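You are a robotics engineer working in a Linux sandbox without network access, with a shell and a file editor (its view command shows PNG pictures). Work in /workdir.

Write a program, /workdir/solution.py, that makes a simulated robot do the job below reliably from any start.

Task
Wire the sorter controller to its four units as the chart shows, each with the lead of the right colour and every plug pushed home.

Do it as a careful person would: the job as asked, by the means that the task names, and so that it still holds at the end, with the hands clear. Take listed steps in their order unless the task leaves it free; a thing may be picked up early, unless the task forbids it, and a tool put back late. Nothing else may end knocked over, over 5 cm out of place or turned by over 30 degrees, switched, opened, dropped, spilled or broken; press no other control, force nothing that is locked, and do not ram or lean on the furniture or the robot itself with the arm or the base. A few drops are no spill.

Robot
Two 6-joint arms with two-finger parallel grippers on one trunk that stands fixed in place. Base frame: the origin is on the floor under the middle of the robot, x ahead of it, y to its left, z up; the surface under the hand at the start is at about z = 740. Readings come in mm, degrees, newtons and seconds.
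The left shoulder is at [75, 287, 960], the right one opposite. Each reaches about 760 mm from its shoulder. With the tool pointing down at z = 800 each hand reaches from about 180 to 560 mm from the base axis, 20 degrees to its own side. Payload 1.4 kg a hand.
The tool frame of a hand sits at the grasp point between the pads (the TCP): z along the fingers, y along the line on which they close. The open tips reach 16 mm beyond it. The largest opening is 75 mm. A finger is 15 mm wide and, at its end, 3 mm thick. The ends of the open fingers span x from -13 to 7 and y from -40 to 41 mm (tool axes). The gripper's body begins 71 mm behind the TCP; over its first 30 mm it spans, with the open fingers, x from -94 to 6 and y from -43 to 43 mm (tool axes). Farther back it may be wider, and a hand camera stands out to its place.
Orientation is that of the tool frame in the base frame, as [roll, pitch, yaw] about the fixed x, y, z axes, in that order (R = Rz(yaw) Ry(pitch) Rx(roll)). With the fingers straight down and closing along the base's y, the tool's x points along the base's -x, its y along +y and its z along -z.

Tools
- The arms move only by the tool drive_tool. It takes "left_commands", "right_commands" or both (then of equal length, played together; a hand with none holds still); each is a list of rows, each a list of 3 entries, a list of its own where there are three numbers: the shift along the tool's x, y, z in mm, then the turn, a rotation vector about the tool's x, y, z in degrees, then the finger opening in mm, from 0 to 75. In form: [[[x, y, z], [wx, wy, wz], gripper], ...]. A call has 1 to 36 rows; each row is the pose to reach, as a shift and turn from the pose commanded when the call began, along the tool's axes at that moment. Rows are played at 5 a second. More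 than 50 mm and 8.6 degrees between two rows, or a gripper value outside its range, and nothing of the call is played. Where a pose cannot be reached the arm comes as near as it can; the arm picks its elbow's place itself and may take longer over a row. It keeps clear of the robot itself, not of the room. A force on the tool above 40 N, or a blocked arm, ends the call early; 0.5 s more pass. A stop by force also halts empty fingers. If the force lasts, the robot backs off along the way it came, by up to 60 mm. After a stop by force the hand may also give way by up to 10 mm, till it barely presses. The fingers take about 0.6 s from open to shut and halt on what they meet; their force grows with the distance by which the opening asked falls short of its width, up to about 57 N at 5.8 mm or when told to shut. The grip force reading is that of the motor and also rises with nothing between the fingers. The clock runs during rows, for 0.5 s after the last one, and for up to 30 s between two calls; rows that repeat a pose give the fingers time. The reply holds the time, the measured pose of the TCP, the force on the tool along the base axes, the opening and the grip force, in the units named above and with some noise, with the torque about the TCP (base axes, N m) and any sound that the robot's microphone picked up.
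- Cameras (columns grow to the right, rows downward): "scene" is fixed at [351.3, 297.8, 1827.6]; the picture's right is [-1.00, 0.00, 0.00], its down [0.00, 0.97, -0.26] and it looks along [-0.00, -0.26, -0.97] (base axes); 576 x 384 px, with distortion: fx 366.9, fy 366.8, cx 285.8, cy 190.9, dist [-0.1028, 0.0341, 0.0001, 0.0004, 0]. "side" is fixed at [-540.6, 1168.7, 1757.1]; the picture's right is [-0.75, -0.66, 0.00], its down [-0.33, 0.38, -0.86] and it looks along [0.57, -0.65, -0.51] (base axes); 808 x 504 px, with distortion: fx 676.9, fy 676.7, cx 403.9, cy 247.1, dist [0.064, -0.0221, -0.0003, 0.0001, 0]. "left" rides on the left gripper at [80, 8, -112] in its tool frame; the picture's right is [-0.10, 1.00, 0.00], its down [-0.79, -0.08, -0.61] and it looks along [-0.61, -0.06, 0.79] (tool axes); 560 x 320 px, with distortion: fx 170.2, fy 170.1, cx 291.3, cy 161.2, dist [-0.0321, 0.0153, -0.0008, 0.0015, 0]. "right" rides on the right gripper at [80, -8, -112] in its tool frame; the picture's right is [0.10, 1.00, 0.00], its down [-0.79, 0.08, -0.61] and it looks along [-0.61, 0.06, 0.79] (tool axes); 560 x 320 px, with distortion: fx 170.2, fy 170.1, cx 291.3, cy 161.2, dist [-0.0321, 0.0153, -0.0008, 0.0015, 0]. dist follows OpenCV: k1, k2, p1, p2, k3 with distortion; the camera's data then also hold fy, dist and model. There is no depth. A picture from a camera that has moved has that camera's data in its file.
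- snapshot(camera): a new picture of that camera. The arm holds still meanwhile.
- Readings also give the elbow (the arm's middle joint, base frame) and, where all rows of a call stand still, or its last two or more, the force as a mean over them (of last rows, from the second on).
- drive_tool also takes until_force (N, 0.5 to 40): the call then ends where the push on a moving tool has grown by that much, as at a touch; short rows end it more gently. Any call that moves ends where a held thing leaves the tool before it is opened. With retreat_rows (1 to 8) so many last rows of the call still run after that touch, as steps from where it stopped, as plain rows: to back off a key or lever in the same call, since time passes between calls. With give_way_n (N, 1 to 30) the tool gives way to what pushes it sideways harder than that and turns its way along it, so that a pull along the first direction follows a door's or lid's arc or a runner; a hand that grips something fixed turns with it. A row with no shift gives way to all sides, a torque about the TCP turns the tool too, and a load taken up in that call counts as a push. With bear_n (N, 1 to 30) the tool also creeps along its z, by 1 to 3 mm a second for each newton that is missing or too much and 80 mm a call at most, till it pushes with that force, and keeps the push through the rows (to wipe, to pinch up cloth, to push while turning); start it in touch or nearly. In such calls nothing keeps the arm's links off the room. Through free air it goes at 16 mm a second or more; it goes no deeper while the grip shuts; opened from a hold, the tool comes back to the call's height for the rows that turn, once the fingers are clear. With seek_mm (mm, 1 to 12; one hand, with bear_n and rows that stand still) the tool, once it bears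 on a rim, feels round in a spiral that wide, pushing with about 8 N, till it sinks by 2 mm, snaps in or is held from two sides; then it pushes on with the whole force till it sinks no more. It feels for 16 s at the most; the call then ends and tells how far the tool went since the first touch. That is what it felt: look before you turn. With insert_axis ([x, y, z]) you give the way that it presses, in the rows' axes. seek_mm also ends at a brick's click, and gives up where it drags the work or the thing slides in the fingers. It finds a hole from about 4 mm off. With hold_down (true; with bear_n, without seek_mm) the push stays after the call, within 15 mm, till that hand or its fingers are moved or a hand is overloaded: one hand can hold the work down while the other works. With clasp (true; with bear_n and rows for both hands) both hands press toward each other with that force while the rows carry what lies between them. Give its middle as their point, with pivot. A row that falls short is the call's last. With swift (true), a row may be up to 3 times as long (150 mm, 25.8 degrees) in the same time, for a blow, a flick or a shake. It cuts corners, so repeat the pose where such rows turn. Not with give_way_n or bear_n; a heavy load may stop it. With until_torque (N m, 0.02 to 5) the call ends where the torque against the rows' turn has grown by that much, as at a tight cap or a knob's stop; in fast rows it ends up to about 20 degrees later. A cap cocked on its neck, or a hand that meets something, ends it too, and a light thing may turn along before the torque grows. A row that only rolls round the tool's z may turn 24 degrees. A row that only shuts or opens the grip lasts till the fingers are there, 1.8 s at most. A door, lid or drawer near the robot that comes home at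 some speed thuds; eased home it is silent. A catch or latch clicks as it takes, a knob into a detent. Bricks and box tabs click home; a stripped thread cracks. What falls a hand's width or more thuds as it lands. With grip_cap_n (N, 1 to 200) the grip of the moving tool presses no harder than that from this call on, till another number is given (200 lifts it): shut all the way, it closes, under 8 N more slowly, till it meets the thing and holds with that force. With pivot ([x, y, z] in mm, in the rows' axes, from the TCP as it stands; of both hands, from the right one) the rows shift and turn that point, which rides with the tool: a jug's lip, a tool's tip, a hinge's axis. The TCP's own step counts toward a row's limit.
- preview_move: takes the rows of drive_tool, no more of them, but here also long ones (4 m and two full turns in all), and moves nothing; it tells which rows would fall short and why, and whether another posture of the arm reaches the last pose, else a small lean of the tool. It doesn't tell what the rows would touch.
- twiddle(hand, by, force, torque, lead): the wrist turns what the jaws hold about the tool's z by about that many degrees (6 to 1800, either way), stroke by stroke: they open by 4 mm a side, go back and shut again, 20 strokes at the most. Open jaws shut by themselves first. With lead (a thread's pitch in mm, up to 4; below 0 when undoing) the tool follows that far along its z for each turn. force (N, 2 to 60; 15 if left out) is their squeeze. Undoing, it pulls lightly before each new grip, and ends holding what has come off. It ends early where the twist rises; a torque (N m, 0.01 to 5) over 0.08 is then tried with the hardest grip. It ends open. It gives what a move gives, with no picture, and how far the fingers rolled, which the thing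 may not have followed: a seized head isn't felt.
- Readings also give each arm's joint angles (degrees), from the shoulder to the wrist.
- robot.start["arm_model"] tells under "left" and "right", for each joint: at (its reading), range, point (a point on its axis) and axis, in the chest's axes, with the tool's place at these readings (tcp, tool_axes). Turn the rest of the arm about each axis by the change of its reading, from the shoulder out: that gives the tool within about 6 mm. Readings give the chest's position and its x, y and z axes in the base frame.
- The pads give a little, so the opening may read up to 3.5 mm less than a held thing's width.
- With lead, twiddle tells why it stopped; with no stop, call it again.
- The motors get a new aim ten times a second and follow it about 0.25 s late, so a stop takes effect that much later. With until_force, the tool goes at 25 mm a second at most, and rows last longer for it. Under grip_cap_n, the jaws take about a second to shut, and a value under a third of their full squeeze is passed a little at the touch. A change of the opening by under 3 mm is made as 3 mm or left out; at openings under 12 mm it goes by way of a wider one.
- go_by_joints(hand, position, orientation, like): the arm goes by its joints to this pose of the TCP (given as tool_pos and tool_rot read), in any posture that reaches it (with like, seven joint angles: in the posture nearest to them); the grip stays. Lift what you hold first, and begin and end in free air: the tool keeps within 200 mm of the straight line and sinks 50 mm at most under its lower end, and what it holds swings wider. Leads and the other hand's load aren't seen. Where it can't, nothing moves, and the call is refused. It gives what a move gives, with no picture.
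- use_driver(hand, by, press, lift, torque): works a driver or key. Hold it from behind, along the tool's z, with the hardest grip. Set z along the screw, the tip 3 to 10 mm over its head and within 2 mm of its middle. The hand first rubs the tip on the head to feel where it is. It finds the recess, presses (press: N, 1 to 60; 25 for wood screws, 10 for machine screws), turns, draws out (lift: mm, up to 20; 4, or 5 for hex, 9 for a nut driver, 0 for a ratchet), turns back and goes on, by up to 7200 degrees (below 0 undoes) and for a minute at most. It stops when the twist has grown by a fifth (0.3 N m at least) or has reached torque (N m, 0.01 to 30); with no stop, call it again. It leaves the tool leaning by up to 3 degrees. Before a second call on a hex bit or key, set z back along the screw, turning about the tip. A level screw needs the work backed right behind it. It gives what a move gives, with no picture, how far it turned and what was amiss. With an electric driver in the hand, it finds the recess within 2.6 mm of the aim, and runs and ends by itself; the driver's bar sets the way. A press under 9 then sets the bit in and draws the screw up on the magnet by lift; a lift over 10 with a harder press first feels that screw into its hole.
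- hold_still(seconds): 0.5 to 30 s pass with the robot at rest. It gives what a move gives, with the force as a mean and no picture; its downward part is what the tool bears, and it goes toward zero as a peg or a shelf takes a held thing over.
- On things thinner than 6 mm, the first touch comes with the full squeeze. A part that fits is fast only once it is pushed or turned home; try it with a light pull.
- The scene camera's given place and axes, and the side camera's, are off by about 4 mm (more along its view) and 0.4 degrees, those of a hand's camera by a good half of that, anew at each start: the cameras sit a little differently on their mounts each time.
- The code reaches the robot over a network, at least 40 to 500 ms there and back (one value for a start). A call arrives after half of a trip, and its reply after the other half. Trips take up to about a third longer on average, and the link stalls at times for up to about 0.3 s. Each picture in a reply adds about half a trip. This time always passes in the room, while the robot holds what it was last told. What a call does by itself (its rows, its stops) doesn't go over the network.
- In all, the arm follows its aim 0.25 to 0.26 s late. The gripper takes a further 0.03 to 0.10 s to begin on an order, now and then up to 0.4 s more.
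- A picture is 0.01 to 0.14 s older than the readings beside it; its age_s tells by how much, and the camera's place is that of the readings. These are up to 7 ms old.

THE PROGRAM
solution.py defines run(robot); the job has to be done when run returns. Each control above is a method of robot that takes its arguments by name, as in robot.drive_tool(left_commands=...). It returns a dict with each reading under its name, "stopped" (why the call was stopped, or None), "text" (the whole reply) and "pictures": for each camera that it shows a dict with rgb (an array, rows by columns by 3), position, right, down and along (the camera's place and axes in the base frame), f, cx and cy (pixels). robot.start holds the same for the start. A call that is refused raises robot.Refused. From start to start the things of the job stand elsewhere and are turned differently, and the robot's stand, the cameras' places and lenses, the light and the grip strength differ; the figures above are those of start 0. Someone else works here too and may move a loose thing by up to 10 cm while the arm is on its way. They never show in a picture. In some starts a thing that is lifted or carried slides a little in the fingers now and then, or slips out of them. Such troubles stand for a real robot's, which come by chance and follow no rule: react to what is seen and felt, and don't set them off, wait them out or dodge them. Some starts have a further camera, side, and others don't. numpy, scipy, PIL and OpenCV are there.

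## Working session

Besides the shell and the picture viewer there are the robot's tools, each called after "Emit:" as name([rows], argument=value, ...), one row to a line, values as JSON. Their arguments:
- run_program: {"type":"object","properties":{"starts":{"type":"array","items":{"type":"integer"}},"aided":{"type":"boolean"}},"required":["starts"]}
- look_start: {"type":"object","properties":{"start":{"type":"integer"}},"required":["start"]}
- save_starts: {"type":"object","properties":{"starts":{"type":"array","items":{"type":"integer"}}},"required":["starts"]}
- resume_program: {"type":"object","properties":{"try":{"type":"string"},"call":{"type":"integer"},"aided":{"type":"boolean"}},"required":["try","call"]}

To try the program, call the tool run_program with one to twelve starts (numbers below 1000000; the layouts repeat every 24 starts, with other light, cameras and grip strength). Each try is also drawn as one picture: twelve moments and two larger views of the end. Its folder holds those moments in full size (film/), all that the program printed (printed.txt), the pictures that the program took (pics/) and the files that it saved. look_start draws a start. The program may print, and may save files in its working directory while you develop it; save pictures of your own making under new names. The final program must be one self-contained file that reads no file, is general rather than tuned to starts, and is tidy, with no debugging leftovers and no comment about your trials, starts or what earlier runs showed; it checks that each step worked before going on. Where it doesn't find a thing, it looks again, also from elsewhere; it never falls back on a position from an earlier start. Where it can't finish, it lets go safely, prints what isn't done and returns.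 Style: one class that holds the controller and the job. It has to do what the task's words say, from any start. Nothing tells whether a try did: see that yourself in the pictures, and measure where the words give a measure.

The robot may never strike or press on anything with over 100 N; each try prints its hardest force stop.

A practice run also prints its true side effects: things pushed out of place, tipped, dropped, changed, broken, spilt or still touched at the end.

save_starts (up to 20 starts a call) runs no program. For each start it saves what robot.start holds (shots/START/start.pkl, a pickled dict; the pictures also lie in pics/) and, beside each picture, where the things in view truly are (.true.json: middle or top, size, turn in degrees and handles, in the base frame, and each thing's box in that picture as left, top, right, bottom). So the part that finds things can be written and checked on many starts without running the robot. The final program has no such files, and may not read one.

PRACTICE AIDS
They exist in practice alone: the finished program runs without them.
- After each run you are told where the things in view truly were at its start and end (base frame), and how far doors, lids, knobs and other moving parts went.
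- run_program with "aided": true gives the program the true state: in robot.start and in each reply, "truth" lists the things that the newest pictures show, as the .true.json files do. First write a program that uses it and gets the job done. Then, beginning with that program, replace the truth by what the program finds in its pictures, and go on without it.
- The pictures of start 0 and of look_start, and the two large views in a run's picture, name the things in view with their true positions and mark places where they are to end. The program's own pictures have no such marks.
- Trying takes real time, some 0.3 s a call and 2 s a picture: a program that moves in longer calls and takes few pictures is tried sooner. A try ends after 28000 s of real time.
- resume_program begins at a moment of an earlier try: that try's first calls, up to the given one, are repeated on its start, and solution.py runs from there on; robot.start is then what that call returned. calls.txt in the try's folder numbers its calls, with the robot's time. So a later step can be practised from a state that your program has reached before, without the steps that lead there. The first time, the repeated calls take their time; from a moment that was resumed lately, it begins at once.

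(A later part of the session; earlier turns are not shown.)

```bash
cd /workdir && ls && cp -r src src_024 && wc -l src/*.py && cat src/80_job.py
```

```text
base.py
cal0.py
cal_arm.py
cal_box.py
cal_plug.py
dev.py
ed.py
exp
geo.py
kin.py
lay.py
mk.py
mkres.py
montage.py
pics
runs
shots
show.py
show2.py
sm.py
solution.py
src
src_013
src_016
src_017
src_018
src_019
src_020
src_021
src_022
src_023
start0
t_agree.py
t_att.py
t_bad.py
t_before.py
t_book.py
t_cmd.py
t_col.py
t_cr.py
t_d.py
t_depth.py
t_depth2.py
t_edge.py
t_find.py
t_fol.py
t_fol2.py
t_fol3.py
t_fric.py
t_gap.py
t_give.py
t_grip.py
t_grip2.py
t_gx.py
t_h.py
t_haul.py
t_home.py
t_hull.py
t_hull2.py
t_inhand.py
t_jump.py
t_jump2.py
t_lane.py
t_look.py
t_lying.py
t_miss.py
t_nose.py
t_plan.py
t_plug.py
t_port.py
t_push.py
t_reach.py
t_roll.py
t_rolled.py
t_row.py
t_same.py
t_scale.py
t_scan.py
t_seat.py
t_seat2.py
t_seat3.py
t_seat4.py
t_seat5.py
t_slip.py
t_stiff.py
t_stop.py
t_stops.py
t_strip.py
t_taut.py
t_thr.py
t_thr2.py
t_tidy.py
t_tr.py
t_truth.py
t_w.py
t_wrong.py
t_wrong0.py
t_x.py
v
views.py
   90 src/00_head.py
   58 src/10_geo.py
   87 src/20_arm.py
  119 src/30_motion.py
  269 src/40_view.py
  158 src/50_plugs.py
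  221 src/60_plan.py
  149 src/70_find.py
  513 src/80_job.py
 1664 total
    # ------------------------------------------------------------------ handling plugs

    def holds_plug(self, hand):
        return 11.0 < self.reading[hand + "_width"] < 17.5

    def let_go(self, hand, opening=28.0):
        """Opens the fingers and draws the hand back and up."""
        self.set_fingers(hand, opening, grip_cap_n=200)
        x = self.tip(hand)[0]
        self.move(hand, self.pose((-4 if x > -120 else 4, 0, 22)) @ self.tool(hand), *self.way_up(hand), step=16)

    def hover(self, hand, pose, opening):
        """Takes the empty hand to a pose in free air; one that was parked gets its bearings there."""
        was_parked = self.arms[hand].parked
        self.travel(hand, pose, opening)
        if was_parked:
            self.look(hand)

    def pick(self, plug, grasp):
        """Takes a plug from the bench; gives its pose in the tool frame, or None."""
        hand, views = grasp.hand, []
        self.hover(hand, self.grasp_path(plug.pose, grasp)[0], grasp.opening)
        for station, step in ((1, 24), (2, 8)):
            self.move(hand, self.grasp_path(plug.pose, grasp)[station], step=step)
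            views.append(self.look(hand))
            fits = (self.follow_plug(views[-1], plug) or station == 2) and self.fit_fingers(plug, grasp)
            if not fits or self.ease(hand, self.grasp_pose(plug.pose, grasp)) < -20:
                return None
            self.arms[hand].opening = grasp.opening
        if not self.grip_alone(plug, grasp, views):
            self.let_go(hand, grasp.opening)
            return None
        view = self.look(hand)
        grip = np.linalg.inv(self.tool(hand)) @ plug.pose
        squared = self.pose(self.apply(grip, (-19, 0, 0)) * (1, 0, 1)) @ np.diag([-1.0, 1, -1, 1])
        pitch = np.degrees(np.arctan2(-grip[2, 0], -grip[0, 0]))
        return self.measure_grip(view, squared @ self.pose(pitch=pitch) @ self.pose((19, 0, 0)), ())

    def grip_alone(self, plug, grasp, views):
        """Shuts the fingers on a plug, in one way after another until they hold it squarely and with nothing else."""
        def width():
            return self.reading[hand + "_width"]

        hand = grasp.hand
        miss = self.come_down(plug.pose, grasp)
        if miss[2] < 5:
            self.close_on(plug.pose, grasp, miss)
        if self.EDGE_GRIP[0][0] < width() < self.EDGE_GRIP[0][1]:
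            self.grip_on_edge(plug, grasp, views)
        if width() > self.BARE_GRIP:  # a lead is under the fingers or between them
            self.set_fingers(hand, grasp.opening)
            self.sweep(plug, grasp)
            self.close_on(plug.pose, grasp, self.come_down(plug.pose, grasp))
        if width() > self.BARE_GRIP:  # it lies alongside; the fingers can shut above it
            self.set_fingers(hand, grasp.opening)
            grasp.lift = 6
            self.close_on(plug.pose, grasp, self.come_down(plug.pose, grasp))
        return self.holds_plug(hand) and width() < self.BARE_GRIP

    def grip_on_edge(self, plug, grasp, views):
        """Shuts rolled fingers on a plug that its lead holds on an edge; the pictures tell which way it is rolled."""
        hand, yaw = grasp.hand, self.angles(plug.pose)[0]
        roll = np.interp(self.reading[hand + "_width"], *self.EDGE_GRIP)
        middle = self.on_plane(views[0], self.pixels(views[0], self.apply(plug.pose, [(-14, 0, 0)])), 10.0)[0][0]
        poses = [self.pose(middle, yaw, 0, way * roll) @ self.pose((14, 0, 0)) for way in (-1, 1)]
        pose = max(poses, key=lambda pose: sum(self.refine(view, pose)[1] for view in views))
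        rolled = self.new_grasp(hand=hand, tilt=grasp.tilt, roll=np.clip(self.angles(pose)[2], -24, 24))
        tool = self.grasp_pose(pose, rolled)
        room = min(self.clearance(tool, rolled.opening) - 2, self.elbow_room(tool, rolled.opening, plug))
        log(self.robot.n, "   edge", round(self.angles(pose)[2]), "%.1f %.1f" % (room, self.ease(hand, tool)), *["%.2f" % self.refine(view, p)[1] for p in poses for view in views])  # dbg
        if room > 1 and self.ease(hand, tool) > -5:
            self.set_fingers(hand, rolled.opening)
            self.close_on(pose, rolled, self.come_down(pose, rolled))
            if self.reading[hand + "_width"] < self.BARE_GRIP:
                plug.pose = pose

    def come_down(self, pose, grasp):
        """Goes the last of the way to the grip on a plug; gives by how much the fingertips miss it."""
        self.move(grasp.hand, self.grasp_pose(pose, grasp), step=4.5)
        self.look(grasp.hand)
        miss = self.apply(np.linalg.inv(pose), self.tip(grasp.hand)) - self.GRIP
        log(self.robot.n, "   miss", f1(miss), self.reading[grasp.hand + "_wrist_force"])  # dbg
        return miss - (0, grasp.aside, grasp.lift)

    def sweep(self, plug, grasp):
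        """Shoves a lead that lies across a plug back from the grip, if there is room for that."""
        path = [self.grasp_pose(plug.pose, grasp, back, up) for back, up in self.SWEEP]
        room = min(min(self.clearance(pose, grasp.opening), self.elbow_room(pose, grasp.opening, plug))
                   for pose in path)
        log(self.robot.n, "   sweep %.1f" % room)  # dbg
        if room > 1.5:
            self.move(grasp.hand, *path, step=6)
            grasp.crossed = False

    def close_on(self, pose, grasp, miss):
        """Makes up for a miss and shuts the fingers on a plug, unless they are too high for it."""
        def touches():
            return self.reading[hand + "_wrist_force"][2] > 6

        hand = grasp.hand
        for _ in range(2):
            if abs(miss[0]) > 3.5 or abs(miss[1]) > 4 or (miss[2] > 2.5 and not touches()):
                miss = self.come_down(pose, grasp)
        if touches():
            self.move(hand, self.tool(hand))
        if miss[2] < (3 if grasp.lift else 6.5):
            self.set_fingers(hand, 0.0, grip_cap_n=200)
            log(self.robot.n, "   shut", self.reading[hand + "_width"], self.reading[hand + "_grasp_force"])  # dbg

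    def measure_grip(self, view, grip, slips=((0, 2.5), (0, -2.5), (-12, 0), (-6, 0), (6, 0), (12, -1), (18, -2))):
        """Where the held plug sits in the tool frame; it may have slipped from its grip by a pitch and a rise."""
        def fitted(start, spread):
            found = self.fit(view, self.plug_edges, np.linalg.inv(view.on_tool) @ start, np.diag(spread) ** 2,
                             (2.5, 2, 1.5), np.ones_like(view.free))
            return view.on_tool @ found.pose, found.agree

        def merit(fit):
            slip = np.linalg.inv(grip) @ fit[0]
            odds = 0.03 * abs(self.angles(slip)[1]) + 0.05 * abs(slip[2, 3]) + 0.5 * max(0, slip[2, 3] - 2)
            return np.log(self.cross_edges(view, fit[0]) + 0.025).sum() + fit[1] - odds

        fits = [fitted(grip @ self.pose((0, y, 0)), (0.01, 0.01, 0.01, 0.3, 1.2, 0.5)) for y in (0, -2.2, 2.2)]
        best = max(fits, key=lambda fit: fit[1] + 0.05 * (fit is fits[0]))
        grip = grip @ self.pose((0, (np.linalg.inv(grip) @ best[0])[1, 3], 0))
        fits = [fitted(grip, (0.01, 0.035, 0.01, 1.0, 0.7, 1.2))]
        fits += [fitted(grip @ self.pose((0, 0, rise), 0, pitch), (0.01, 0.06, 0.01, 0.7, 0.7, 1.2))
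                 for pitch, rise in slips]
        found, agree = max(fits, key=lambda fit: merit(fit) + 0.25 * (fit is fits[0]))
        D = np.linalg.inv(grip) @ found; log(self.robot.n, "   grip", f1(D[:3, 3]), f1(self.angles(D)), "%.2f" % agree, "tip", f1(self.apply(np.linalg.inv(found), self.FINGERTIP)), "row %.2f" % view.match.agree); self.robot.note("grip", view.pose @ np.linalg.inv(view.on_tool) @ found)  # dbg
        return found if agree > 0.5 else grip

    def cross_edges(self, view, grip):
        """The contrast at the three edges of a held plug that tell its pitch."""
        contrasts = []
        for x, z, across in ((-0.4, 6.6, (1, 3, 5)), (-27.6, 6.6, (4, 5, 6)), (-27.6, -6.6, (4, 5, 6))):
            edge = self.grid([x], np.sort(np.outer((-1, 1), across), None), [z])
            pixels = self.project(view, self.apply(np.linalg.inv(view.on_tool) @ grip, edge))
            normal = 0.8 * self.unit(pixels[-1] - pixels[0])[::-1] * (-1, 1)
            sides = [self.sample(view.tone, pixels + way * normal, cv2.INTER_CUBIC) for way in (1, -1)]
            contrasts.append(np.linalg.norm(np.mean(sides[0] - sides[1], axis=0)))
        return np.array(contrasts)

    def draw_out(self, hand, grip):
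        """The pose, nose down and as far back as can be, in which a held plug is out from under a lead."""
        pose = self.tool(hand) @ grip
        nose, (yaw, pitch, _) = self.apply(pose, (13, 0, 2)), self.angles(pose)
        for back in (45, 35, 25, 15, 0):
            pose = self.pose(nose, yaw) @ self.pose((-back, 0, 0), 0, min(pitch, -16)) @ self.pose((-13, 0, 0))
            tool = pose @ np.linalg.inv(grip)
            if self.ease(hand, tool) > -5 and self.clearance(tool, 15) > 4:
                return [pose]
        return []

    def carry(self, hand, grip, place, crossed=False):
        """Takes the held plug over the others to a pose; tells whether it got there."""
        for _ in range(3):
            stations = [self.tool(hand) @ grip] + (self.draw_out(hand, grip) if crossed else [])
            x, y, z = stations[-1][:3, 3]
            back = min(x - 12, -55) if x > -100 else x + 6
            height = self.CARRY_HEIGHT if abs(y - place[1, 3]) > 15 else max(place[2, 3], 30) + 5
            stations.append(self.pose((back - x, 0, max(0, 30 - z))) @ stations[-1])
            stations.append(self.pose((0, 0, height - stations[-1][2, 3])) @ stations[-1])
            stations.append(self.pose((min(0, -65 - place[0, 3]), 0, height - place[2, 3])) @ place)
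            went_on = self.move(hand, *[station @ np.linalg.inv(grip) for station in (*stations[1:], place)], step=18)
            if went_on or not self.holds_plug(hand) or self.tip(hand)[2] > 20:
                break
        return self.holds_plug(hand) and np.linalg.norm((self.tool(hand) @ grip - place)[:3, 3]) < 60

    def put_down(self, hand, grip, plug, socket, crossed=False):
        """Lays the held plug on a clear place, to be taken afresh."""
        tilt = np.degrees(np.arctan2(grip[2, 0], -grip[2, 2]))
        low_tilt = np.clip(tilt, 20, 42)
        spot = self.free_spot(plug, socket, hand, low_tilt) @ self.pose(pitch=low_tilt - tilt)
        lowest = np.vstack([self.grid(*zip(*self.body_solid())), self.apply(np.linalg.inv(grip), self.FINGERTIP)])
        spot[2, 3] += 1 - self.apply(spot, lowest)[:, 2].min()
        log(self.robot.n, "put down", f1(spot[:3, 3]), round(tilt))  # dbg
        if self.carry(hand, grip, self.pose((0, 0, 14)) @ spot, crossed):
            self.look(hand)
            self.move(hand, spot @ np.linalg.inv(grip), step=6)
        self.release(hand, grip, plug)

    def release(self, hand, grip, plug):
        """Lets go, and expects the plug on the bench below the hand."""
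        plug.pose = self.pose((*(self.tool(hand) @ grip)[:2, 3], 7))
        self.let_go(hand, 30.0)

    def plan_pinch(self, plug):
        """A way to pinch a plug's lead: the hand, its pose and opening and the length up to the plug; or None."""
        view, course, options = plug.view, self.trace(plug), []
        shown = np.convolve(course[:, 3], np.ones(5) / 5, "same")
        ways = self.grid((0, -20, 20, -35, 35, -50, 50), (25, 5, 40), (0, -12, 12, -24, 24), (28, 21, 16))
        penalties = np.abs(ways - (0, 25, 0, 28)) @ (1, 1, 5, 2)
        patch = self.grid(np.arange(-12, 13, 3.0), np.arange(-20, 21, 2.0), [0])
        for number, (x, y, heading, _) in enumerate(course):
            around = self.apply(self.pose((x, y, 3), heading), patch)
            crowd = self.sample(view.others[plug.colour], self.pixels(view, around)).mean()
            cost = 4 * number + 1500 * crowd + 100 * (1 - shown[number])
            if number > 2 and shown[number] > 0.35 and crowd < 0.1 and x > -205:
                options += [(cost + penalty, number, *way) for penalty, way in zip(penalties, ways)]
        for _, number, skew, tilt, roll, opening in sorted(options):
            x, y, heading, _ = course[number]
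            pose = self.hand_pose((x, y, 0), heading + skew, tilt, roll)
            rooms = (self.clearance(self.pose((0, 0, up)) @ pose, opening) for up in (0, 30, 60))
            if all(room > 3.5 for room in rooms) and self.elbow_room(pose, opening, None) > 3:
                hand, ease = self.best_hand(pose)
                if ease > 0:
                    log(self.robot.n, "haul", hand, number, f1(course[number]), skew, tilt, roll, opening)  # dbg
                    return SimpleNamespace(hand=hand, pose=pose, opening=opening, length=46 + 6 * number)
        log(self.robot.n, "no haul", f1(shown))  # dbg
        return None

    def aim_pinch(self, pinch, plug):
        """Moves a pinch along the first line of sight until it meets the lead in a second picture."""
        view, seen = self.look(pinch.hand), self.apply(pinch.pose, self.FINGERTIP) + (0, 0, 2.5)
        sight = plug.view.pose[:3, 3] - seen
        shifts = np.outer(np.arange(-8, 40, 0.5), sight / sight[2])
        shown = self.sample(view.colours[plug.colour], self.pixels(view, seen + shifts))
        shown = np.convolve(shown, np.bartlett(13) / 6, "same")
        x, y, z = shifts[np.argmax(shown - 0.008 * np.abs(shifts[:, 2]))]
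        pose = self.pose((x, y, max(0, z - 8))) @ pinch.pose
        log(self.robot.n, "   aim", f1((x, y, z)), "%.2f %.1f" % (shown.max(), self.clearance(pose, pinch.opening)))  # dbg
        if self.clearance(pose, pinch.opening) > 1 and self.ease(pinch.hand, pose) > -5:
            pinch.pose = pose

    def haul(self, plug, socket):
        """Draws a plug that the fingers cannot get at to a clear place by its lead."""
        pinch = self.plan_pinch(plug)
< truncated 19 characters > None:
            return False
        hand, spot = pinch.hand, self.pose((-20, 0, 0)) @ self.free_spot(plug, socket, pinch.hand, 25)
        self.hover(hand, self.pose((0, 0, self.FREE_HEIGHT)) @ pinch.pose, pinch.opening)
        self.move(hand, self.pose((0, 0, 45)) @ pinch.pose, step=16)
        self.aim_pinch(pinch, plug)
        for up, step in ((18, 10), (0, 4)):
            self.move(hand, self.pose((0, 0, up)) @ pinch.pose, step=step)
            self.look(hand)
        for depth in (3, 5, 8):
            self.arms[hand].opening = 13.0
            self.move(hand, self.pose((0, 0, -depth)) @ pinch.pose, step=2)
            self.set_fingers(hand, 0.0, grip_cap_n=20)
            log(self.robot.n, "   pinch", self.reading[hand + "_width"], f1(self.tip(hand)), self.reading[hand + "_wrist_force"])  # dbg
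            if self.reading[hand + "_width"] > 2:
                break
        pinched = self.holds_lead(hand, plug.colour)
        if pinched:
            back = min(pinch.length, spot[0, 3] + 145)
            aside = np.sqrt(pinch.length ** 2 - back ** 2) * np.sign(self.tip(hand)[1] - plug.pose[1, 3])
            end = self.hand_pose((spot[0, 3] - back, spot[1, 3] + aside, 10), np.degrees(np.arctan2(-aside, back)), 12)
            self.move(hand, self.pose((-15, 0, 10)) @ pinch.pose, end, step=12)
            plug.pose = spot
        self.let_go(hand, pinch.opening)
        return pinched

    def holds_lead(self, hand, colour):
        """Whether the shut fingers hold a single lead, and no lead of another colour runs out of them."""
        view, tool = self.look(hand), self.tool(hand)
        x, y, z = self.tip(hand)
        ahead = self.pose((x, y, max(z, 0) + 2.5), np.degrees(np.arctan2(-tool[0, 1], tool[1, 1])))
        pixels = self.pixels(view, self.apply(ahead, self.grid((5, 8, 11), np.arange(-3, 3.1, 1.0), [0])))
        shares = {other: self.sample(view.colours[other], pixels).mean() for other in self.CHART}
        log(self.robot.n, "   pinched", {c: round(float(v), 2) for c, v in shares.items()})  # dbg
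        return 0.8 < self.reading[hand + "_width"] < 4.8 and max(shares.values()) <= max(shares[colour], 0.15)

    # ------------------------------------------------------------------ plugging in

    def pin_place(self, hand, pin, socket):
        """Where the pin's end is, from the middle of the socket's mouth."""
        return (np.linalg.inv(self.socket_pose(socket)) @ self.tool(hand) @ pin)[:3, 3]

    def press_pin(self, hand, pin, socket, places, pushes):
        poses = [self.socket_pose(socket, *place) @ np.linalg.inv(pin) for place in places]
        return self.press(hand, poses, pushes, pin[:3, 3])

    def feel_for_socket(self, hand, pin, socket, height, side):
        """Rubs the pin to and fro over the box's face toward a height; tells whether the socket caught it."""
        x, _, z = self.pin_place(hand, pin, socket)
        sweep = side * np.r_[8 * np.sin(np.arange(1, 18) * np.pi / 4), 11, 13, 13]
        heights = np.interp(np.arange(len(sweep)), (1, 14), (z, height))
        self.press_pin(hand, pin, socket, np.c_[np.full(len(sweep), x), sweep, heights], np.full(len(sweep), 2.5))
        log(self.robot.n, "   feel", height, f1((x, _, z)), f1(self.pin_place(hand, pin, socket)))  # dbg
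        return abs(self.pin_place(hand, pin, socket)[1]) < 3.8

    def push(self, hand, pin, socket, force):
        """One straight push, or pull, that rises to a force and falls off again; tells whether nothing stopped it."""
        shares = np.array([0.15, 0.45, 0.75, 1, 1, 0.65, 0.3, 0.1])
        ahead = np.outer(np.minimum(1.4 * np.arange(len(shares)), 4), (np.sign(force), 0, 0))
        went_on = self.press_pin(hand, pin, socket, self.pin_place(hand, pin, socket) + ahead, shares * force)
        log(self.robot.n, "   push", force, 0, f1(self.pin_place(hand, pin, socket)), self.heard)  # dbg
        return went_on

    def push_home(self, hand, pin, socket, forces=(22, 27), entered=False):
        """Pushes a plug in, harder each time, until it snaps; tells whether it has entered its socket."""
        start = self.pin_place(hand, pin, socket)[0]
        self.heard.discard("snap")
        for force in forces:
            if not self.push(hand, pin, socket, force):
                self.push(hand, pin, socket, 16)
            if "snap" in self.heard:
                self.latched.add(socket)
                return True
            if not entered and self.pin_place(hand, pin, socket)[0] < start + 1.8:
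                return False
        return True

    def leave_seated(self, hand, pin, socket):
        """Takes the push off a plug, lets go and looks how it sits."""
        self.press(hand, [self.tool(hand)] * 2, (0, 0), pin[:3, 3])
        self.let_go(hand)
        self.seated[socket] = 0.0 if socket in self.latched else self.seated.get(socket, 3.0)
        self.inspect(self.SOCKETS[socket] + (40 if hand == "left" else -40))

    def insert(self, hand, grip, socket):
        """Brings the held plug into its socket; gives its pin's pose in the tool frame, or None."""
        for _ in range(2):
            if self.arms[hand].adrift:
                self.resync(hand)
            grip[:] = self.measure_grip(self.look(hand), grip)
            pin = grip @ self.pose((self.PIN[self.colour_of(socket)], 0, 0))
            if not self.suits(hand, grip, socket):
                return None
            self.move(hand, self.socket_pose(socket, -7) @ np.linalg.inv(pin), step=7)
            trim = (self.pin_place(hand, pin, socket) - (-7, 0, 0)) * 0.6
            log(self.robot.n, "   trim", f1(trim))  # dbg
            if np.abs(trim).max() > 8:  # a lead holds the hand back
                self.draw_back(hand, grip, socket)
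                return None
            self.look(hand)
            self.move(hand, self.socket_pose(socket, *(-trim + (1, 0, 0))) @ np.linalg.inv(pin), step=2.5)
            for number, height in enumerate((0, 2.5, -2.5, 5, -5)):
                caught = self.feel_for_socket(hand, pin, socket, height, (-1) ** number)
                if caught and self.push_home(hand, pin, socket):
                    return pin
                if not self.holds_plug(hand) or self.arms[hand].adrift:
                    break
            self.draw_back(hand, grip, socket)
        return None

    def draw_back(self, hand, grip, socket):
        """Draws the held plug straight back from its socket."""
        places = (self.socket_pose(socket, self.STAND_OFF[0]), self.socket_pose(socket, *self.STAND_OFF))
        self.move(hand, *[place @ np.linalg.inv(grip) for place in places], step=7)

    def take_seated(self, socket, tilt):
        """Grips the plug in a socket; gives the hand and the plug's pose in the tool frame, or None for that."""
        pose = self.socket_pose(socket, -max(0.0, self.seated[socket]))
        grasp = self.new_grasp(hand=self.best_hand(self.seat_pose(socket))[0], tilt=tilt)
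        self.hover(grasp.hand, self.grasp_pose(pose, grasp, 25, 80), grasp.opening)
        self.move(grasp.hand, self.grasp_pose(pose, grasp, 8, 20), step=16)
        self.look(grasp.hand)
        self.close_on(pose, grasp, self.come_down(pose, grasp))
        if self.holds_plug(grasp.hand):
            return grasp.hand, np.linalg.inv(self.tool(grasp.hand)) @ pose
        self.let_go(grasp.hand, grasp.opening)
        return grasp.hand, None

    def push_again(self, socket):
        """Pushes home a plug that stands out of its socket; a fresh, flatter grip frees it and pushes harder."""
        log(self.robot.n, "== push again", socket, self.reading["t"])  # dbg
        hand, grip = self.take_seated(socket, self.TILT + 10)
        if grip is None:
            self.inspect(self.SOCKETS[socket])
            return
        pin = grip @ self.pose((self.PIN[self.colour_of(socket)], 0, 0))
        self.push_home(hand, pin, socket, (22, 27, 31), entered=True)
        self.leave_seated(hand, pin, socket)

    def unplug(self, socket):
        """Takes a plug out again and lays it aside."""
        log(self.robot.n, "== unplug", socket, self.reading["t"])  # dbg
        hand, grip = self.take_seated(socket, self.TILT)
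        if grip is not None:
            pin = grip @ self.pose((self.PIN[self.colour_of(socket)], 0, 0))
            for force in (14, 21, 28):
                if not self.push(hand, pin, socket, -force) or self.pin_place(hand, pin, socket)[0] < -4:
                    break
            self.draw_back(hand, grip, socket)
            plug = SimpleNamespace(colour=self.colour_of(socket), pose=self.tool(hand) @ grip)
            if self.holds_plug(hand) and plug.pose[0, 3] < -20:
                self.put_down(hand, grip, plug, socket, crossed=True)
            else:
                self.let_go(hand)
        self.heard.discard("pop")
        self.latched.discard(socket)
        self.inspect(self.SOCKETS[socket])

    # ------------------------------------------------------------------ the job

    def rescue(self, socket, plug):
        """Gets at a plug that cannot be taken, by its lead or by unplugging the one above; tells whether it helped."""
        self.misses[socket] = 0
        self.rescues[socket] += 1
        above = min(self.seated, key=lambda other: self.lane_gap(other, plug.pose), default=None)
        if self.rescues[socket] % 2 == 0 and above and self.lane_gap(above, plug.pose) < 45:
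            self.waits_for[above] = socket
            self.unplug(above)
            return above not in self.seated and self.rescues[socket] < 5
        return self.haul(plug, socket) and self.rescues[socket] < 3

    def handle(self, socket, plug, plug_in):
        """One try at bringing a plug into its socket, or out of the way; tells whether the job got further."""
        log(self.robot.n, "== connect" if plug_in else "== shift", socket, self.reading["t"])  # dbg
        grasp = self.plan_grasp(plug, socket)
        self.tried_at[socket].append(plug.pose[:2, 3].copy())
        if grasp is None or self.misses[socket] + grasp.crossed >= 3:
            return self.rescue(socket, plug)
        log(self.robot.n, "pick", vars(grasp), "%.2f" % self.crossed(plug))  # dbg
        hand, grip = grasp.hand, self.pick(plug, grasp)
        if grip is None:
            return False
        if grasp.lift or not (plug_in and self.suits(hand, grip, socket)):
            self.put_down(hand, grip, plug, socket, grasp.crossed)
            return not plug_in or grasp.tilt < 30
        arrived = self.carry(hand, grip, self.socket_pose(socket, *self.STAND_OFF), grasp.crossed)
        pin = self.insert(hand, grip, socket) if arrived else None
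        if pin is not None:
            self.loose[plug.colour] = [other for other in self.loose[plug.colour] if other is not plug]
            self.leave_seated(hand, pin, socket)
        elif self.holds_plug(hand):
            self.misses[socket] += 1
            plug.pose = self.socket_pose(socket)
            self.put_down(hand, grip, plug, socket, crossed=True)
        else:
            self.release(hand, grip, plug)
        return socket in self.seated

    def fill_next(self):
        """Looks at the plug that is next, and handles the one that is next after that look."""
        planned = self.next_step()[0]
        socket, plug_in, plug = planned, True, self.locate(planned)
        if plug is not None:
            socket, plug_in = self.next_step()
            plug = plug if socket == planned else self.locate(socket)
        self.shifts[socket] += not plug_in
        if plug is None:
            self.failures[socket] += 3
            self.inspect(self.SOCKETS[socket])
        elif not self.handle(socket, plug, plug_in):
            self.failures[socket] += 1
            self.misses[socket] += 1

    def inspect_row(self):
        self.inspect(*sorted((260, 210, 20, -20, -210, -260), reverse=self.arms["right"].parked))
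        self.heard.discard("pop")

    def is_home(self, socket):
        return socket in self.latched and self.seated.get(socket, np.inf) <= self.HOME

    def reseat(self, socket):
        """Pushes once more on a plug that is not home; takes it out if the pushes get it no further."""
        gaps = self.pushed_from[socket]
        gaps.append(self.seated[socket])
        self.pushes[socket] += 1
        if socket not in self.latched and len(gaps) > 2 and gaps[-2] - gaps[-1] < 0.8:
            gaps.clear()
            self.unplug(socket)
        else:
            self.push_again(socket)

    def find_bench(self):
        """Finds the row of boxes and looks along it at the leads; tells whether it was found."""
        for camera in [camera for camera in ("scene", "side", "scene") if camera in self.robot.start["pictures"]]:
            row, score = self.find_row(camera)
            log(self.robot.n, "row", camera, f1(row[:3, 3]), "%.2f" % score)  # dbg
            if score > 0.8:
                self.row = row
                views = [self.view_from(self.view_pose(-90, y), self.HANDS[y < 0]) for y in (370, 100, -100, -370)]
                if any(view.placed for view in views):
                    return True
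            for hand in self.HANDS:
                self.park(hand)
        return False

    def fill_sockets(self):
        """Works until a look along the whole row shows every plug home, or nothing is left to try."""
        inspected = False
        for _ in range(self.MOST_STEPS):
            proud = [socket for socket in self.seated
                     if not self.is_home(socket) and self.pushes[socket] < self.MOST_PUSHES]
            if "pop" in self.heard or not (proud or self.open_sockets() or inspected):
                self.inspect_row()
                inspected = True
                continue
            if proud:
                self.reseat(proud[0])
            elif self.open_sockets():
                self.fill_next()
            else:
                return
            inspected = False

    def firm_up(self):
        """Pushes once more on the plugs that a lead may have drawn out a little; tells whether there were any."""
        doubtful = [socket for socket, gap in self.seated.items() if gap > self.SNUG]
        for socket in doubtful:
            if socket in self.seated:
                self.push_again(socket)
        return bool(doubtful)

    def wire(self):
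        try:
            if self.find_bench():
                self.fill_sockets()
                if self.firm_up():
                    self.fill_sockets()
            for hand in self.HANDS:
                self.park(hand)
        except self.robot.Refused as refusal:
            print("A move was refused:", refusal)
            for hand in self.HANDS:
                self.let_go(hand)
        undone = [socket for socket in self.SOCKETS if not self.is_home(socket)]
        print("Not plugged home: " + ", ".join(undone) if undone else "All eight plugs are home.")
        log("END", self.reading["t"], undone, self.failures, self.shifts)  # dbg
```

```bash
cd /workdir && cat src/00_head.py src/10_geo.py src/20_arm.py src/30_motion.py
```

```text
"""Wires the sorter controller to its four units as the wiring chart shows.

Units are millimetres and degrees; poses are 4 x 4 matrices. The world is the frame of
the row of boxes: its origin lies on the bench under the middle of the controller's
front, x points into the boxes, y to the left and z up. The arms' readings are several
degrees off, so every hand picture is matched to the row and corrects them.
"""
from collections import Counter, defaultdict
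from types import SimpleNamespace

import cv2
import numpy as np
from scipy.linalg import expm
from scipy.spatial.transform import Rotation


class SorterWiring:
    """The controller of both arms and the wiring job."""

    HANDS = ("left", "right")
    CHART = {"white": ("A", "BELT"), "yellow": ("B", "SENSOR"),
             "blue": ("C", "COUNTER"), "red": ("D", "GATES")}
    BENCH_Z = 740.0

    # Boxes: middle along the row, width, depth, height, colour.
    BOXES = ((290.0, 75.6, 57.6, 73.4, "black"), (185.0, 75.6, 57.6, 73.4, "orange"),
             (0.0, 215.8, 65.5, 77.4, "grey"), (-185.0, 75.6, 57.6, 73.4, "green"),
             (-290.0, 75.6, 57.6, 73.4, "blue"))
    SOCKETS = {"SENSOR": 290.0, "GATES": 185.0, "A": 75.0, "B": 25.0,
               "C": -25.0, "D": -75.0, "BELT": -185.0, "COUNTER": -290.0}
    SOCKET_Z = 37.8
    HUES = {"red": (2, 13), "orange": (24, 11), "yellow": (47, 14),
            "green": (140, 35), "blue": (220, 22)}

    # A plug's frame lies in the middle of its body's front, with x along its pin.
    BODY = np.array([28.0, 16.0, 14.0])
    PIN = {"white": 10.0, "red": 10.0, "yellow": 13.0, "blue": 13.0}
    ROUND = ("white", "red")

    # Corners of a finger in the tool frame, y counted from its pad.
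    FINGER = np.array([(7, 0, 16), (7, 2.5, 16), (-6, 0, 15), (-6, 2.5, 15), (6, 7, -11),
                       (6, 24, -48), (6, 24, -66), (6, 0, -66), (-46, 0, -27),
                       (-46, 8, -27), (-80, 0, -66), (-80, 24, -66)], float)
    FINGERTIP = np.array([7.0, 0.0, 16.0])
    HAND_BLOCKS = (((-94, -43, -101), (6, 43, -71)), ((-60, -45, -200), (35, 45, -101)),
                   ((40, -32, -136), (102, 32, -90)))
    TILT = 38.0
    GRIP = np.array([-23.0, 0.0, -6.5])  # of the fingertips, in a plug's frame
    BARE_GRIP = 15.45  # the opening reads less than this on a plug alone
    EDGE_GRIP = ((17.5, 20.5), (18, 40))  # the opening on a plug that stands on an edge, and its roll
    APPROACH = ((25, 95), (18, 42), (6, 18))  # back and up from there
    SWEEP = ((0, 22), (-27, 20), (-27, 4), (5, 4))  # the same, for the way that shoves a lead off the grip
    # Tilts of the hand and slants of its approach; the later ones reach nearer to the robot.
    STANCES = ((38, 1), (38, 0), (31, 0), (22, 0), (12, 0), (3, 0), (-6, 0))
    STAND_OFF = (-42, 0, -7)  # of a plug before its socket
    SAG = ((0, 9, 25, 60, 120, 200), (45, 70, 84, 97, 104, 118))  # a lead's course from a socket: aside, back
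    CARRY_HEIGHT = 72.0
    FREE_HEIGHT = 112.0
    ROBOT_FRONT = (162.0, 905.0)  # x and top of the robot's own frame, in the base frame
    # The hand stays out of the bench behind the row and beyond its ends, where other things stand.
    KEEP_OUT = (((95, -350, 0), (400, 350, 400)), ((-20, 508, 0), (400, 900, 36)),
                ((-20, -900, 0), (400, -512, 50)), ((-200, -900, 0), (0, -580, 50)))
    SEARCH = [(x, y) for x in (-150, 20) for y in (-400, -260, -128, 0, 128, 260, 400)]
    HOME = 1.2  # a plug that stands out farther than this is not home
    SNUG = 0.65  # beyond this it gets one more push at the end
    MOST_FAILURES = 10
    MOST_PUSHES = 8
    MOST_STEPS = 60

    # How far each joint trails its command: with the way it turns, and regardless of it.
    FRICTION = np.array([0.22, 0.65, 0.45, 0.42, 0.38, 0.24])
    STIFFNESS = np.array([80.0, 80, 80, 10, 10, 10])  # N m for each radian
    MOST_GIVE = 43.0  # if the hand is bent farther from its command, the arm counts as blocked
    DROOP = np.array([-0.08, -0.12, -0.05, 0.0, -0.05, -0.06])

    def __init__(self, robot):
        self.robot = robot
        self.reading = robot.start
        self.row = np.eye(4)
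        self.arms = {hand: self.new_arm(hand) for hand in self.HANDS}
        self.loose = {colour: [] for colour in self.CHART}
        self.seated = {}  # how far the plug in each filled socket stands out
        self.latched = set()  # the sockets that were heard to snap
        self.waits_for = {}  # for whose sake a socket was emptied again
        self.failures, self.misses, self.shifts = Counter(), Counter(), Counter()
        self.rescues, self.pushes = Counter(), Counter()
        self.tried_at = {socket: [] for socket in self.SOCKETS}  # where its plug lay at earlier tries
        self.pushed_from = {socket: [] for socket in self.SOCKETS}  # how far it stood out before each push
        self.heard = set()

    # ------------------------------------------------------------------ geometry

    @staticmethod
    def pose(position=(0, 0, 0), yaw=0.0, pitch=0.0, roll=0.0):
        """A pose from a position and angles; a positive pitch raises the x axis."""
        matrix = np.eye(4)
        matrix[:3, :3] = Rotation.from_euler("xyz", [roll, -pitch, yaw], degrees=True).as_matrix()
        matrix[:3, 3] = position
        return matrix

    @staticmethod
    def angles(pose):
        """Yaw, pitch and roll of a pose."""
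        roll, pitch, yaw = Rotation.from_matrix(pose[:3, :3]).as_euler("xyz", degrees=True)
        return np.array([yaw, -pitch, roll])

    @staticmethod
    def apply(pose, points):
        return np.asarray(points, float) @ pose[:3, :3].T + pose[:3, 3]

    @staticmethod
    def screw(twist):
        """The motion of a twist: three turns in radians, then three shifts."""
        a, b, c, x, y, z = twist
        return expm(np.array([[0, -c, b, x], [c, 0, -a, y], [-b, a, 0, z], [0, 0, 0, 0]], float))

    @staticmethod
    def unit(vectors):
        return vectors / (np.linalg.norm(vectors, axis=-1, keepdims=True) + 1e-9)

    @staticmethod
    def grid(*axes):
        return np.stack(np.meshgrid(*axes, indexing="ij"), -1).reshape(-1, len(axes))

    def hand_pose(self, tip, yaw=0.0, tilt=None, roll=0.0):
        """The tool pose that has the fingertips at a point, leaning forward by the tilt."""
        level = self.pose(tip, yaw, 0, roll)
        lean = self.pose(pitch=self.TILT if tilt is None else tilt)
        return level @ lean @ np.diag([-1.0, 1, -1, 1]) @ self.pose(-self.FINGERTIP)

    def row_solids(self):
        return [(np.array([0, y - width / 2, 0]), np.array([depth, y + width / 2, height]))
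                for y, width, depth, height, _ in self.BOXES]

    def body_solid(self):
        return self.BODY * [-1, -0.5, -0.5], self.BODY * [0, 0.5, 0.5]

    @staticmethod
    def behind(solids, eye, points, inset=2.0):
        """Which points are hidden from the eye by any of the solids."""
        sight = eye - points + 1e-9
        hidden = np.zeros(len(points), bool)
        for low, high in solids:
            one, other = (low + inset - points) / sight, (high - inset - points) / sight
            enter, leave = np.minimum(one, other).max(1), np.maximum(one, other).min(1)
            hidden |= (enter < leave) & (leave > 0) & (enter < 1)
        return hidden

    # ------------------------------------------------------------------ arm model

    def new_arm(self, hand):
        """An arm's geometry and the estimate of how far its readings are off.

        The error's terms are six joint offsets, the sag of two joints, a shift of
        the arm's foot, and a turn and a shift that hold near the last picture only.
        """
        model = self.robot.start["arm_model"][hand]
        chest = np.array(self.robot.start["chest position"], float)
        joints = [i for i, (low, high) in enumerate(model["range"]) if high > low]
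        home = np.eye(4)
        home[:3, :3] = Rotation.from_matrix(np.array(model["tool_axes"]).T).as_matrix()
        home[:3, 3] = chest + model["tcp"]
        spread = np.r_[np.radians([1.0, 2, 2, 3, 3, 3, 1.5, 1]), 10, 10, 3, np.zeros(6)]
        return SimpleNamespace(
            joints=joints, home=home, at=np.array(model["at"])[joints],
            limits=np.array(model["range"])[joints], points=np.array(model["point"])[joints] + chest,
            axes=self.unit(np.array(model["axis"])[joints]), error=np.zeros(17),
            doubt=np.diag(spread ** 2), last_seen=np.zeros(3), parked=False, adrift=False,
            commanded=self.read_pose(hand), opening=min(75.0, self.reading[hand + "_width"]))

    def read_pose(self, hand):
        """The tool's pose in the base frame as the motors read it."""
        roll, pitch, yaw = self.reading[hand + "_tool_rot"]
        return self.pose(self.reading[hand + "_tool_pos"], yaw, -pitch, roll)

    def read_joints(self, hand):
        return np.array(self.reading[hand + "_joint angles"], float)[self.arms[hand].joints]

    def chain(self, hand, joints):
        """Tool pose, joint axes and points on them, in the base frame."""
        arm = self.arms[hand]
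        turns = Rotation.from_rotvec(arm.axes * (joints - arm.at)[:, None], degrees=True).as_matrix()
        moved, axes, points = np.eye(4), [], []
        for axis, point, turn in zip(arm.axes, arm.points, turns):
            axes.append(moved[:3, :3] @ axis)
            points.append(self.apply(moved, point))
            step = np.eye(4)
            step[:3, :3], step[:3, 3] = turn, point - turn @ point
            moved = moved @ step
        return moved @ arm.home, np.array(axes), np.array(points)

    def solve_joints(self, hand, target, joints=(0.0, 30, 110, 0, 90, 0)):
        """Joint angles for a base-frame tool pose, and by how much they miss it."""
        limits = self.arms[hand].limits
        joints = np.array(joints)
        for _ in range(25):
            tool, axes, points = self.chain(hand, joints)
            turn = Rotation.from_matrix(target[:3, :3] @ tool[:3, :3].T).as_rotvec()
            miss = np.r_[200 * turn, target[:3, 3] - tool[:3, 3]]
            if np.linalg.norm(miss) < 0.02:
                break
            slope = np.c_[200 * axes, np.cross(axes, tool[:3, 3] - points)].T
            step = np.degrees(np.linalg.solve(slope.T @ slope + 50 * np.eye(6), slope.T @ miss))
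            step /= max(1.0, np.abs(step).max() / 25)
            joints = np.clip(joints + step, limits[:, 0], limits[:, 1])
        return joints, np.linalg.norm(miss)

    def error_terms(self, hand, joints):
        """The world twist that each term of the arm's error causes."""
        tool, axes, points = self.chain(hand, joints)
        to_world = np.linalg.inv(self.row)
        axes, points = axes @ to_world[:3, :3].T, self.apply(to_world, points)
        tcp = self.apply(to_world, tool[:3, 3])
        offsets = np.c_[axes, np.cross(points, axes)]
        load = np.sum(np.cross(points[4] - points, [0, 0, -1]) * axes, 1) / 400
        shifts = np.c_[np.zeros((3, 3)), np.eye(3)]
        turns = np.c_[np.eye(3), np.cross(tcp, np.eye(3))]
        return np.vstack([offsets, (offsets * load[:, None])[1:3], shifts, turns, shifts]).T

    def correction(self, hand, joints):
        """What turns a base-frame pose as read into the true pose in the world."""
        twist = self.error_terms(hand, joints) @ self.arms[hand].error
        return self.screw(twist) @ np.linalg.inv(self.row)

    def tool(self, hand):
        """The true pose of the tool."""
        return self.correction(hand, self.read_joints(hand)) @ self.read_pose(hand)

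    def as_read(self, hand, target):
        """The pose that the motors read when the tool truly has the target pose."""
        aim = self.row @ target
        for _ in range(2):
            aim = np.linalg.inv(self.correction(hand, self.solve_joints(hand, aim)[0])) @ target
        return aim

    # ------------------------------------------------------------------ motion

    @staticmethod
    def line(start, end, step):
        """Poses in even steps after the start, up to and with the end."""
        shift = end[:3, 3] - start[:3, 3]
        turn = Rotation.from_matrix(start[:3, :3].T @ end[:3, :3]).as_rotvec(degrees=True)
        count = int(max(1, np.ceil(np.linalg.norm(shift) / step),
                        np.ceil(np.linalg.norm(turn) / min(8.0, step / 6 + 1.5))))
        poses = np.tile(start, (count, 1, 1))
        shares = np.arange(1, count + 1)[:, None] / count
        poses[:, :3, :3] = start[:3, :3] @ Rotation.from_rotvec(shares * turn, degrees=True).as_matrix()
        poses[:, :3, 3] += shares * shift
        return list(poses)

    def play(self, hand, poses, **options):
        """Drives through base-frame poses; tells whether nothing stopped the arm."""
        arm = self.arms[hand]
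        for first in range(0, len(poses), 36):
            part = poses[first:first + 36]
            steps = [np.linalg.inv(arm.commanded) @ pose for pose in part]
            rows = [[step[:3, 3].tolist(), Rotation.from_matrix(step[:3, :3]).as_rotvec(degrees=True).tolist(),
                     float(arm.opening)] for step in steps]
            self.reading = self.robot.drive_tool(**{hand + "_commands": rows}, **options)
            self.heard |= {sound for sound in ("snap", "pop") if sound in str(self.reading.get("heard"))}
            arm.commanded, arm.parked = part[-1], False
            if self.reading.get("heard"): log(self.robot.n, "   heard", self.reading["heard"])  # dbg
            if self.reading["stopped"] or "out of reach" in self.reading["text"]:
                log(self.robot.n, "   STOP", self.reading["stopped"] or "out of reach")  # dbg
                arm.commanded, arm.adrift = self.read_pose(hand), True
                return False
        return True

    def resync(self, hand):
        """After a stop the commanded pose is known only roughly; this sets it anew, in free air."""
        arm, pose = self.arms[hand], self.read_pose(hand)
        try:
            self.reading = self.robot.go_by_joints(
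                hand=hand, position=list(self.reading[hand + "_tool_pos"]),
                orientation=list(self.reading[hand + "_tool_rot"]), like=list(self.reading[hand + "_joint angles"]))
        except self.robot.Refused:
            pass
        arm.commanded, arm.adrift = pose, False

    def follow(self, hand, path, forces=None, point=(0, 0, 0), **options):
        """Drives along base-frame poses, pushing at a point of the tool with a force for each.

        The joints are soft and have friction, so each is commanded ahead by what it
        trails and by what it gives under the force.
        """
        arm = self.arms[hand]
        joints = self.solve_joints(hand, self.read_pose(hand), self.read_joints(hand))[0]
        slack = self.solve_joints(hand, arm.commanded, joints)[0] - joints - self.DROOP
        slack = np.clip(slack, -1.3 * self.FRICTION, 1.3 * self.FRICTION)
        commands = [arm.commanded]
        for pose, force in zip(path, np.zeros((len(path), 3)) if forces is None else forces):
            before, joints = joints, self.solve_joints(hand, pose, joints)[0]
            way = np.sign(joints - before)
            wanted = way * np.maximum(way * slack, 0.8 * self.FRICTION)
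            slack += (wanted - slack) * np.clip(np.abs(joints - before) / 0.1, 0, 1)
            tool, axes, points = self.chain(hand, joints)
            give = np.degrees(np.cross(axes, self.apply(tool, point) - points) @ force / 1000 / self.STIFFNESS)
            give /= max(1.0, np.linalg.norm(give @ axes) / self.MOST_GIVE)
            command = self.chain(hand, joints + slack + self.DROOP + give)[0] @ np.linalg.inv(tool) @ pose
            commands += self.line(commands[-1], command, 48.0)
        return self.play(hand, commands[1:], **options)

    def move(self, hand, *targets, step=25.0, **options):
        """Takes the tool through world poses along straight lines."""
        path = [self.read_pose(hand)]
        for target in targets:
            path += self.line(path[-1], self.as_read(hand, target), step)
        return self.follow(hand, path[1:] + path[-1:], **options)

    def press(self, hand, poses, pushes, point):
        """Goes through world poses near by, pushing toward the boxes with so many newtons in each."""
        to_base = np.linalg.inv(self.correction(hand, self.read_joints(hand)))
        return self.follow(hand, to_base @ np.array(poses), np.outer(pushes, to_base[:3, 0]), point)

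    def set_fingers(self, hand, opening, **options):
        self.arms[hand].opening = opening
        if not self.play(hand, [self.arms[hand].commanded] * 3, **options):
            self.play(hand, [self.arms[hand].commanded] * 3, **options)

    def tip(self, hand):
        return self.apply(self.tool(hand), self.FINGERTIP)

    def way_up(self, hand):
        """The poses, if any, that take a low hand back from the boxes and up to where it is free."""
        x, _, z = self.tip(hand)
        if z > self.FREE_HEIGHT - 15:
            return []
        poses = [self.pose((np.clip(-50 - x, -20, 0) - back, 0, self.FREE_HEIGHT - z)) @ self.tool(hand)
                 for back in range(0, 81, 20)]
        return [max(poses, key=lambda pose: min(self.ease(hand, pose), -6))]

    def park(self, hand):
        """Takes a hand to its own side, high and clear of the work."""
        arm, place = self.arms[hand], (340, 470 if hand == "left" else -470, self.BENCH_Z + 210)
        for _ in range(3):
            if not arm.parked:
                arm.parked = self.rise_and_move(hand, np.linalg.inv(self.row) @ self.hand_pose(place, 0, 20))

    def rise_and_move(self, hand, target):
        """Takes the empty hand up and then to a pose in free air; tells whether it got there."""
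        if self.arms[hand].adrift:
            if self.way_up(hand):
                self.move(hand, *self.way_up(hand))
            self.resync(hand)
        return self.move(hand, *self.way_up(hand), target, step=40)

    def travel(self, hand, target, opening):
        """Takes the empty hand to a pose in free air, with the other one out of the way."""
        self.park(self.HANDS[1 - self.HANDS.index(hand)])
        if self.way_up(hand):
            self.move(hand, *self.way_up(hand))
        self.arms[hand].opening = opening
        return self.rise_and_move(hand, target)
```

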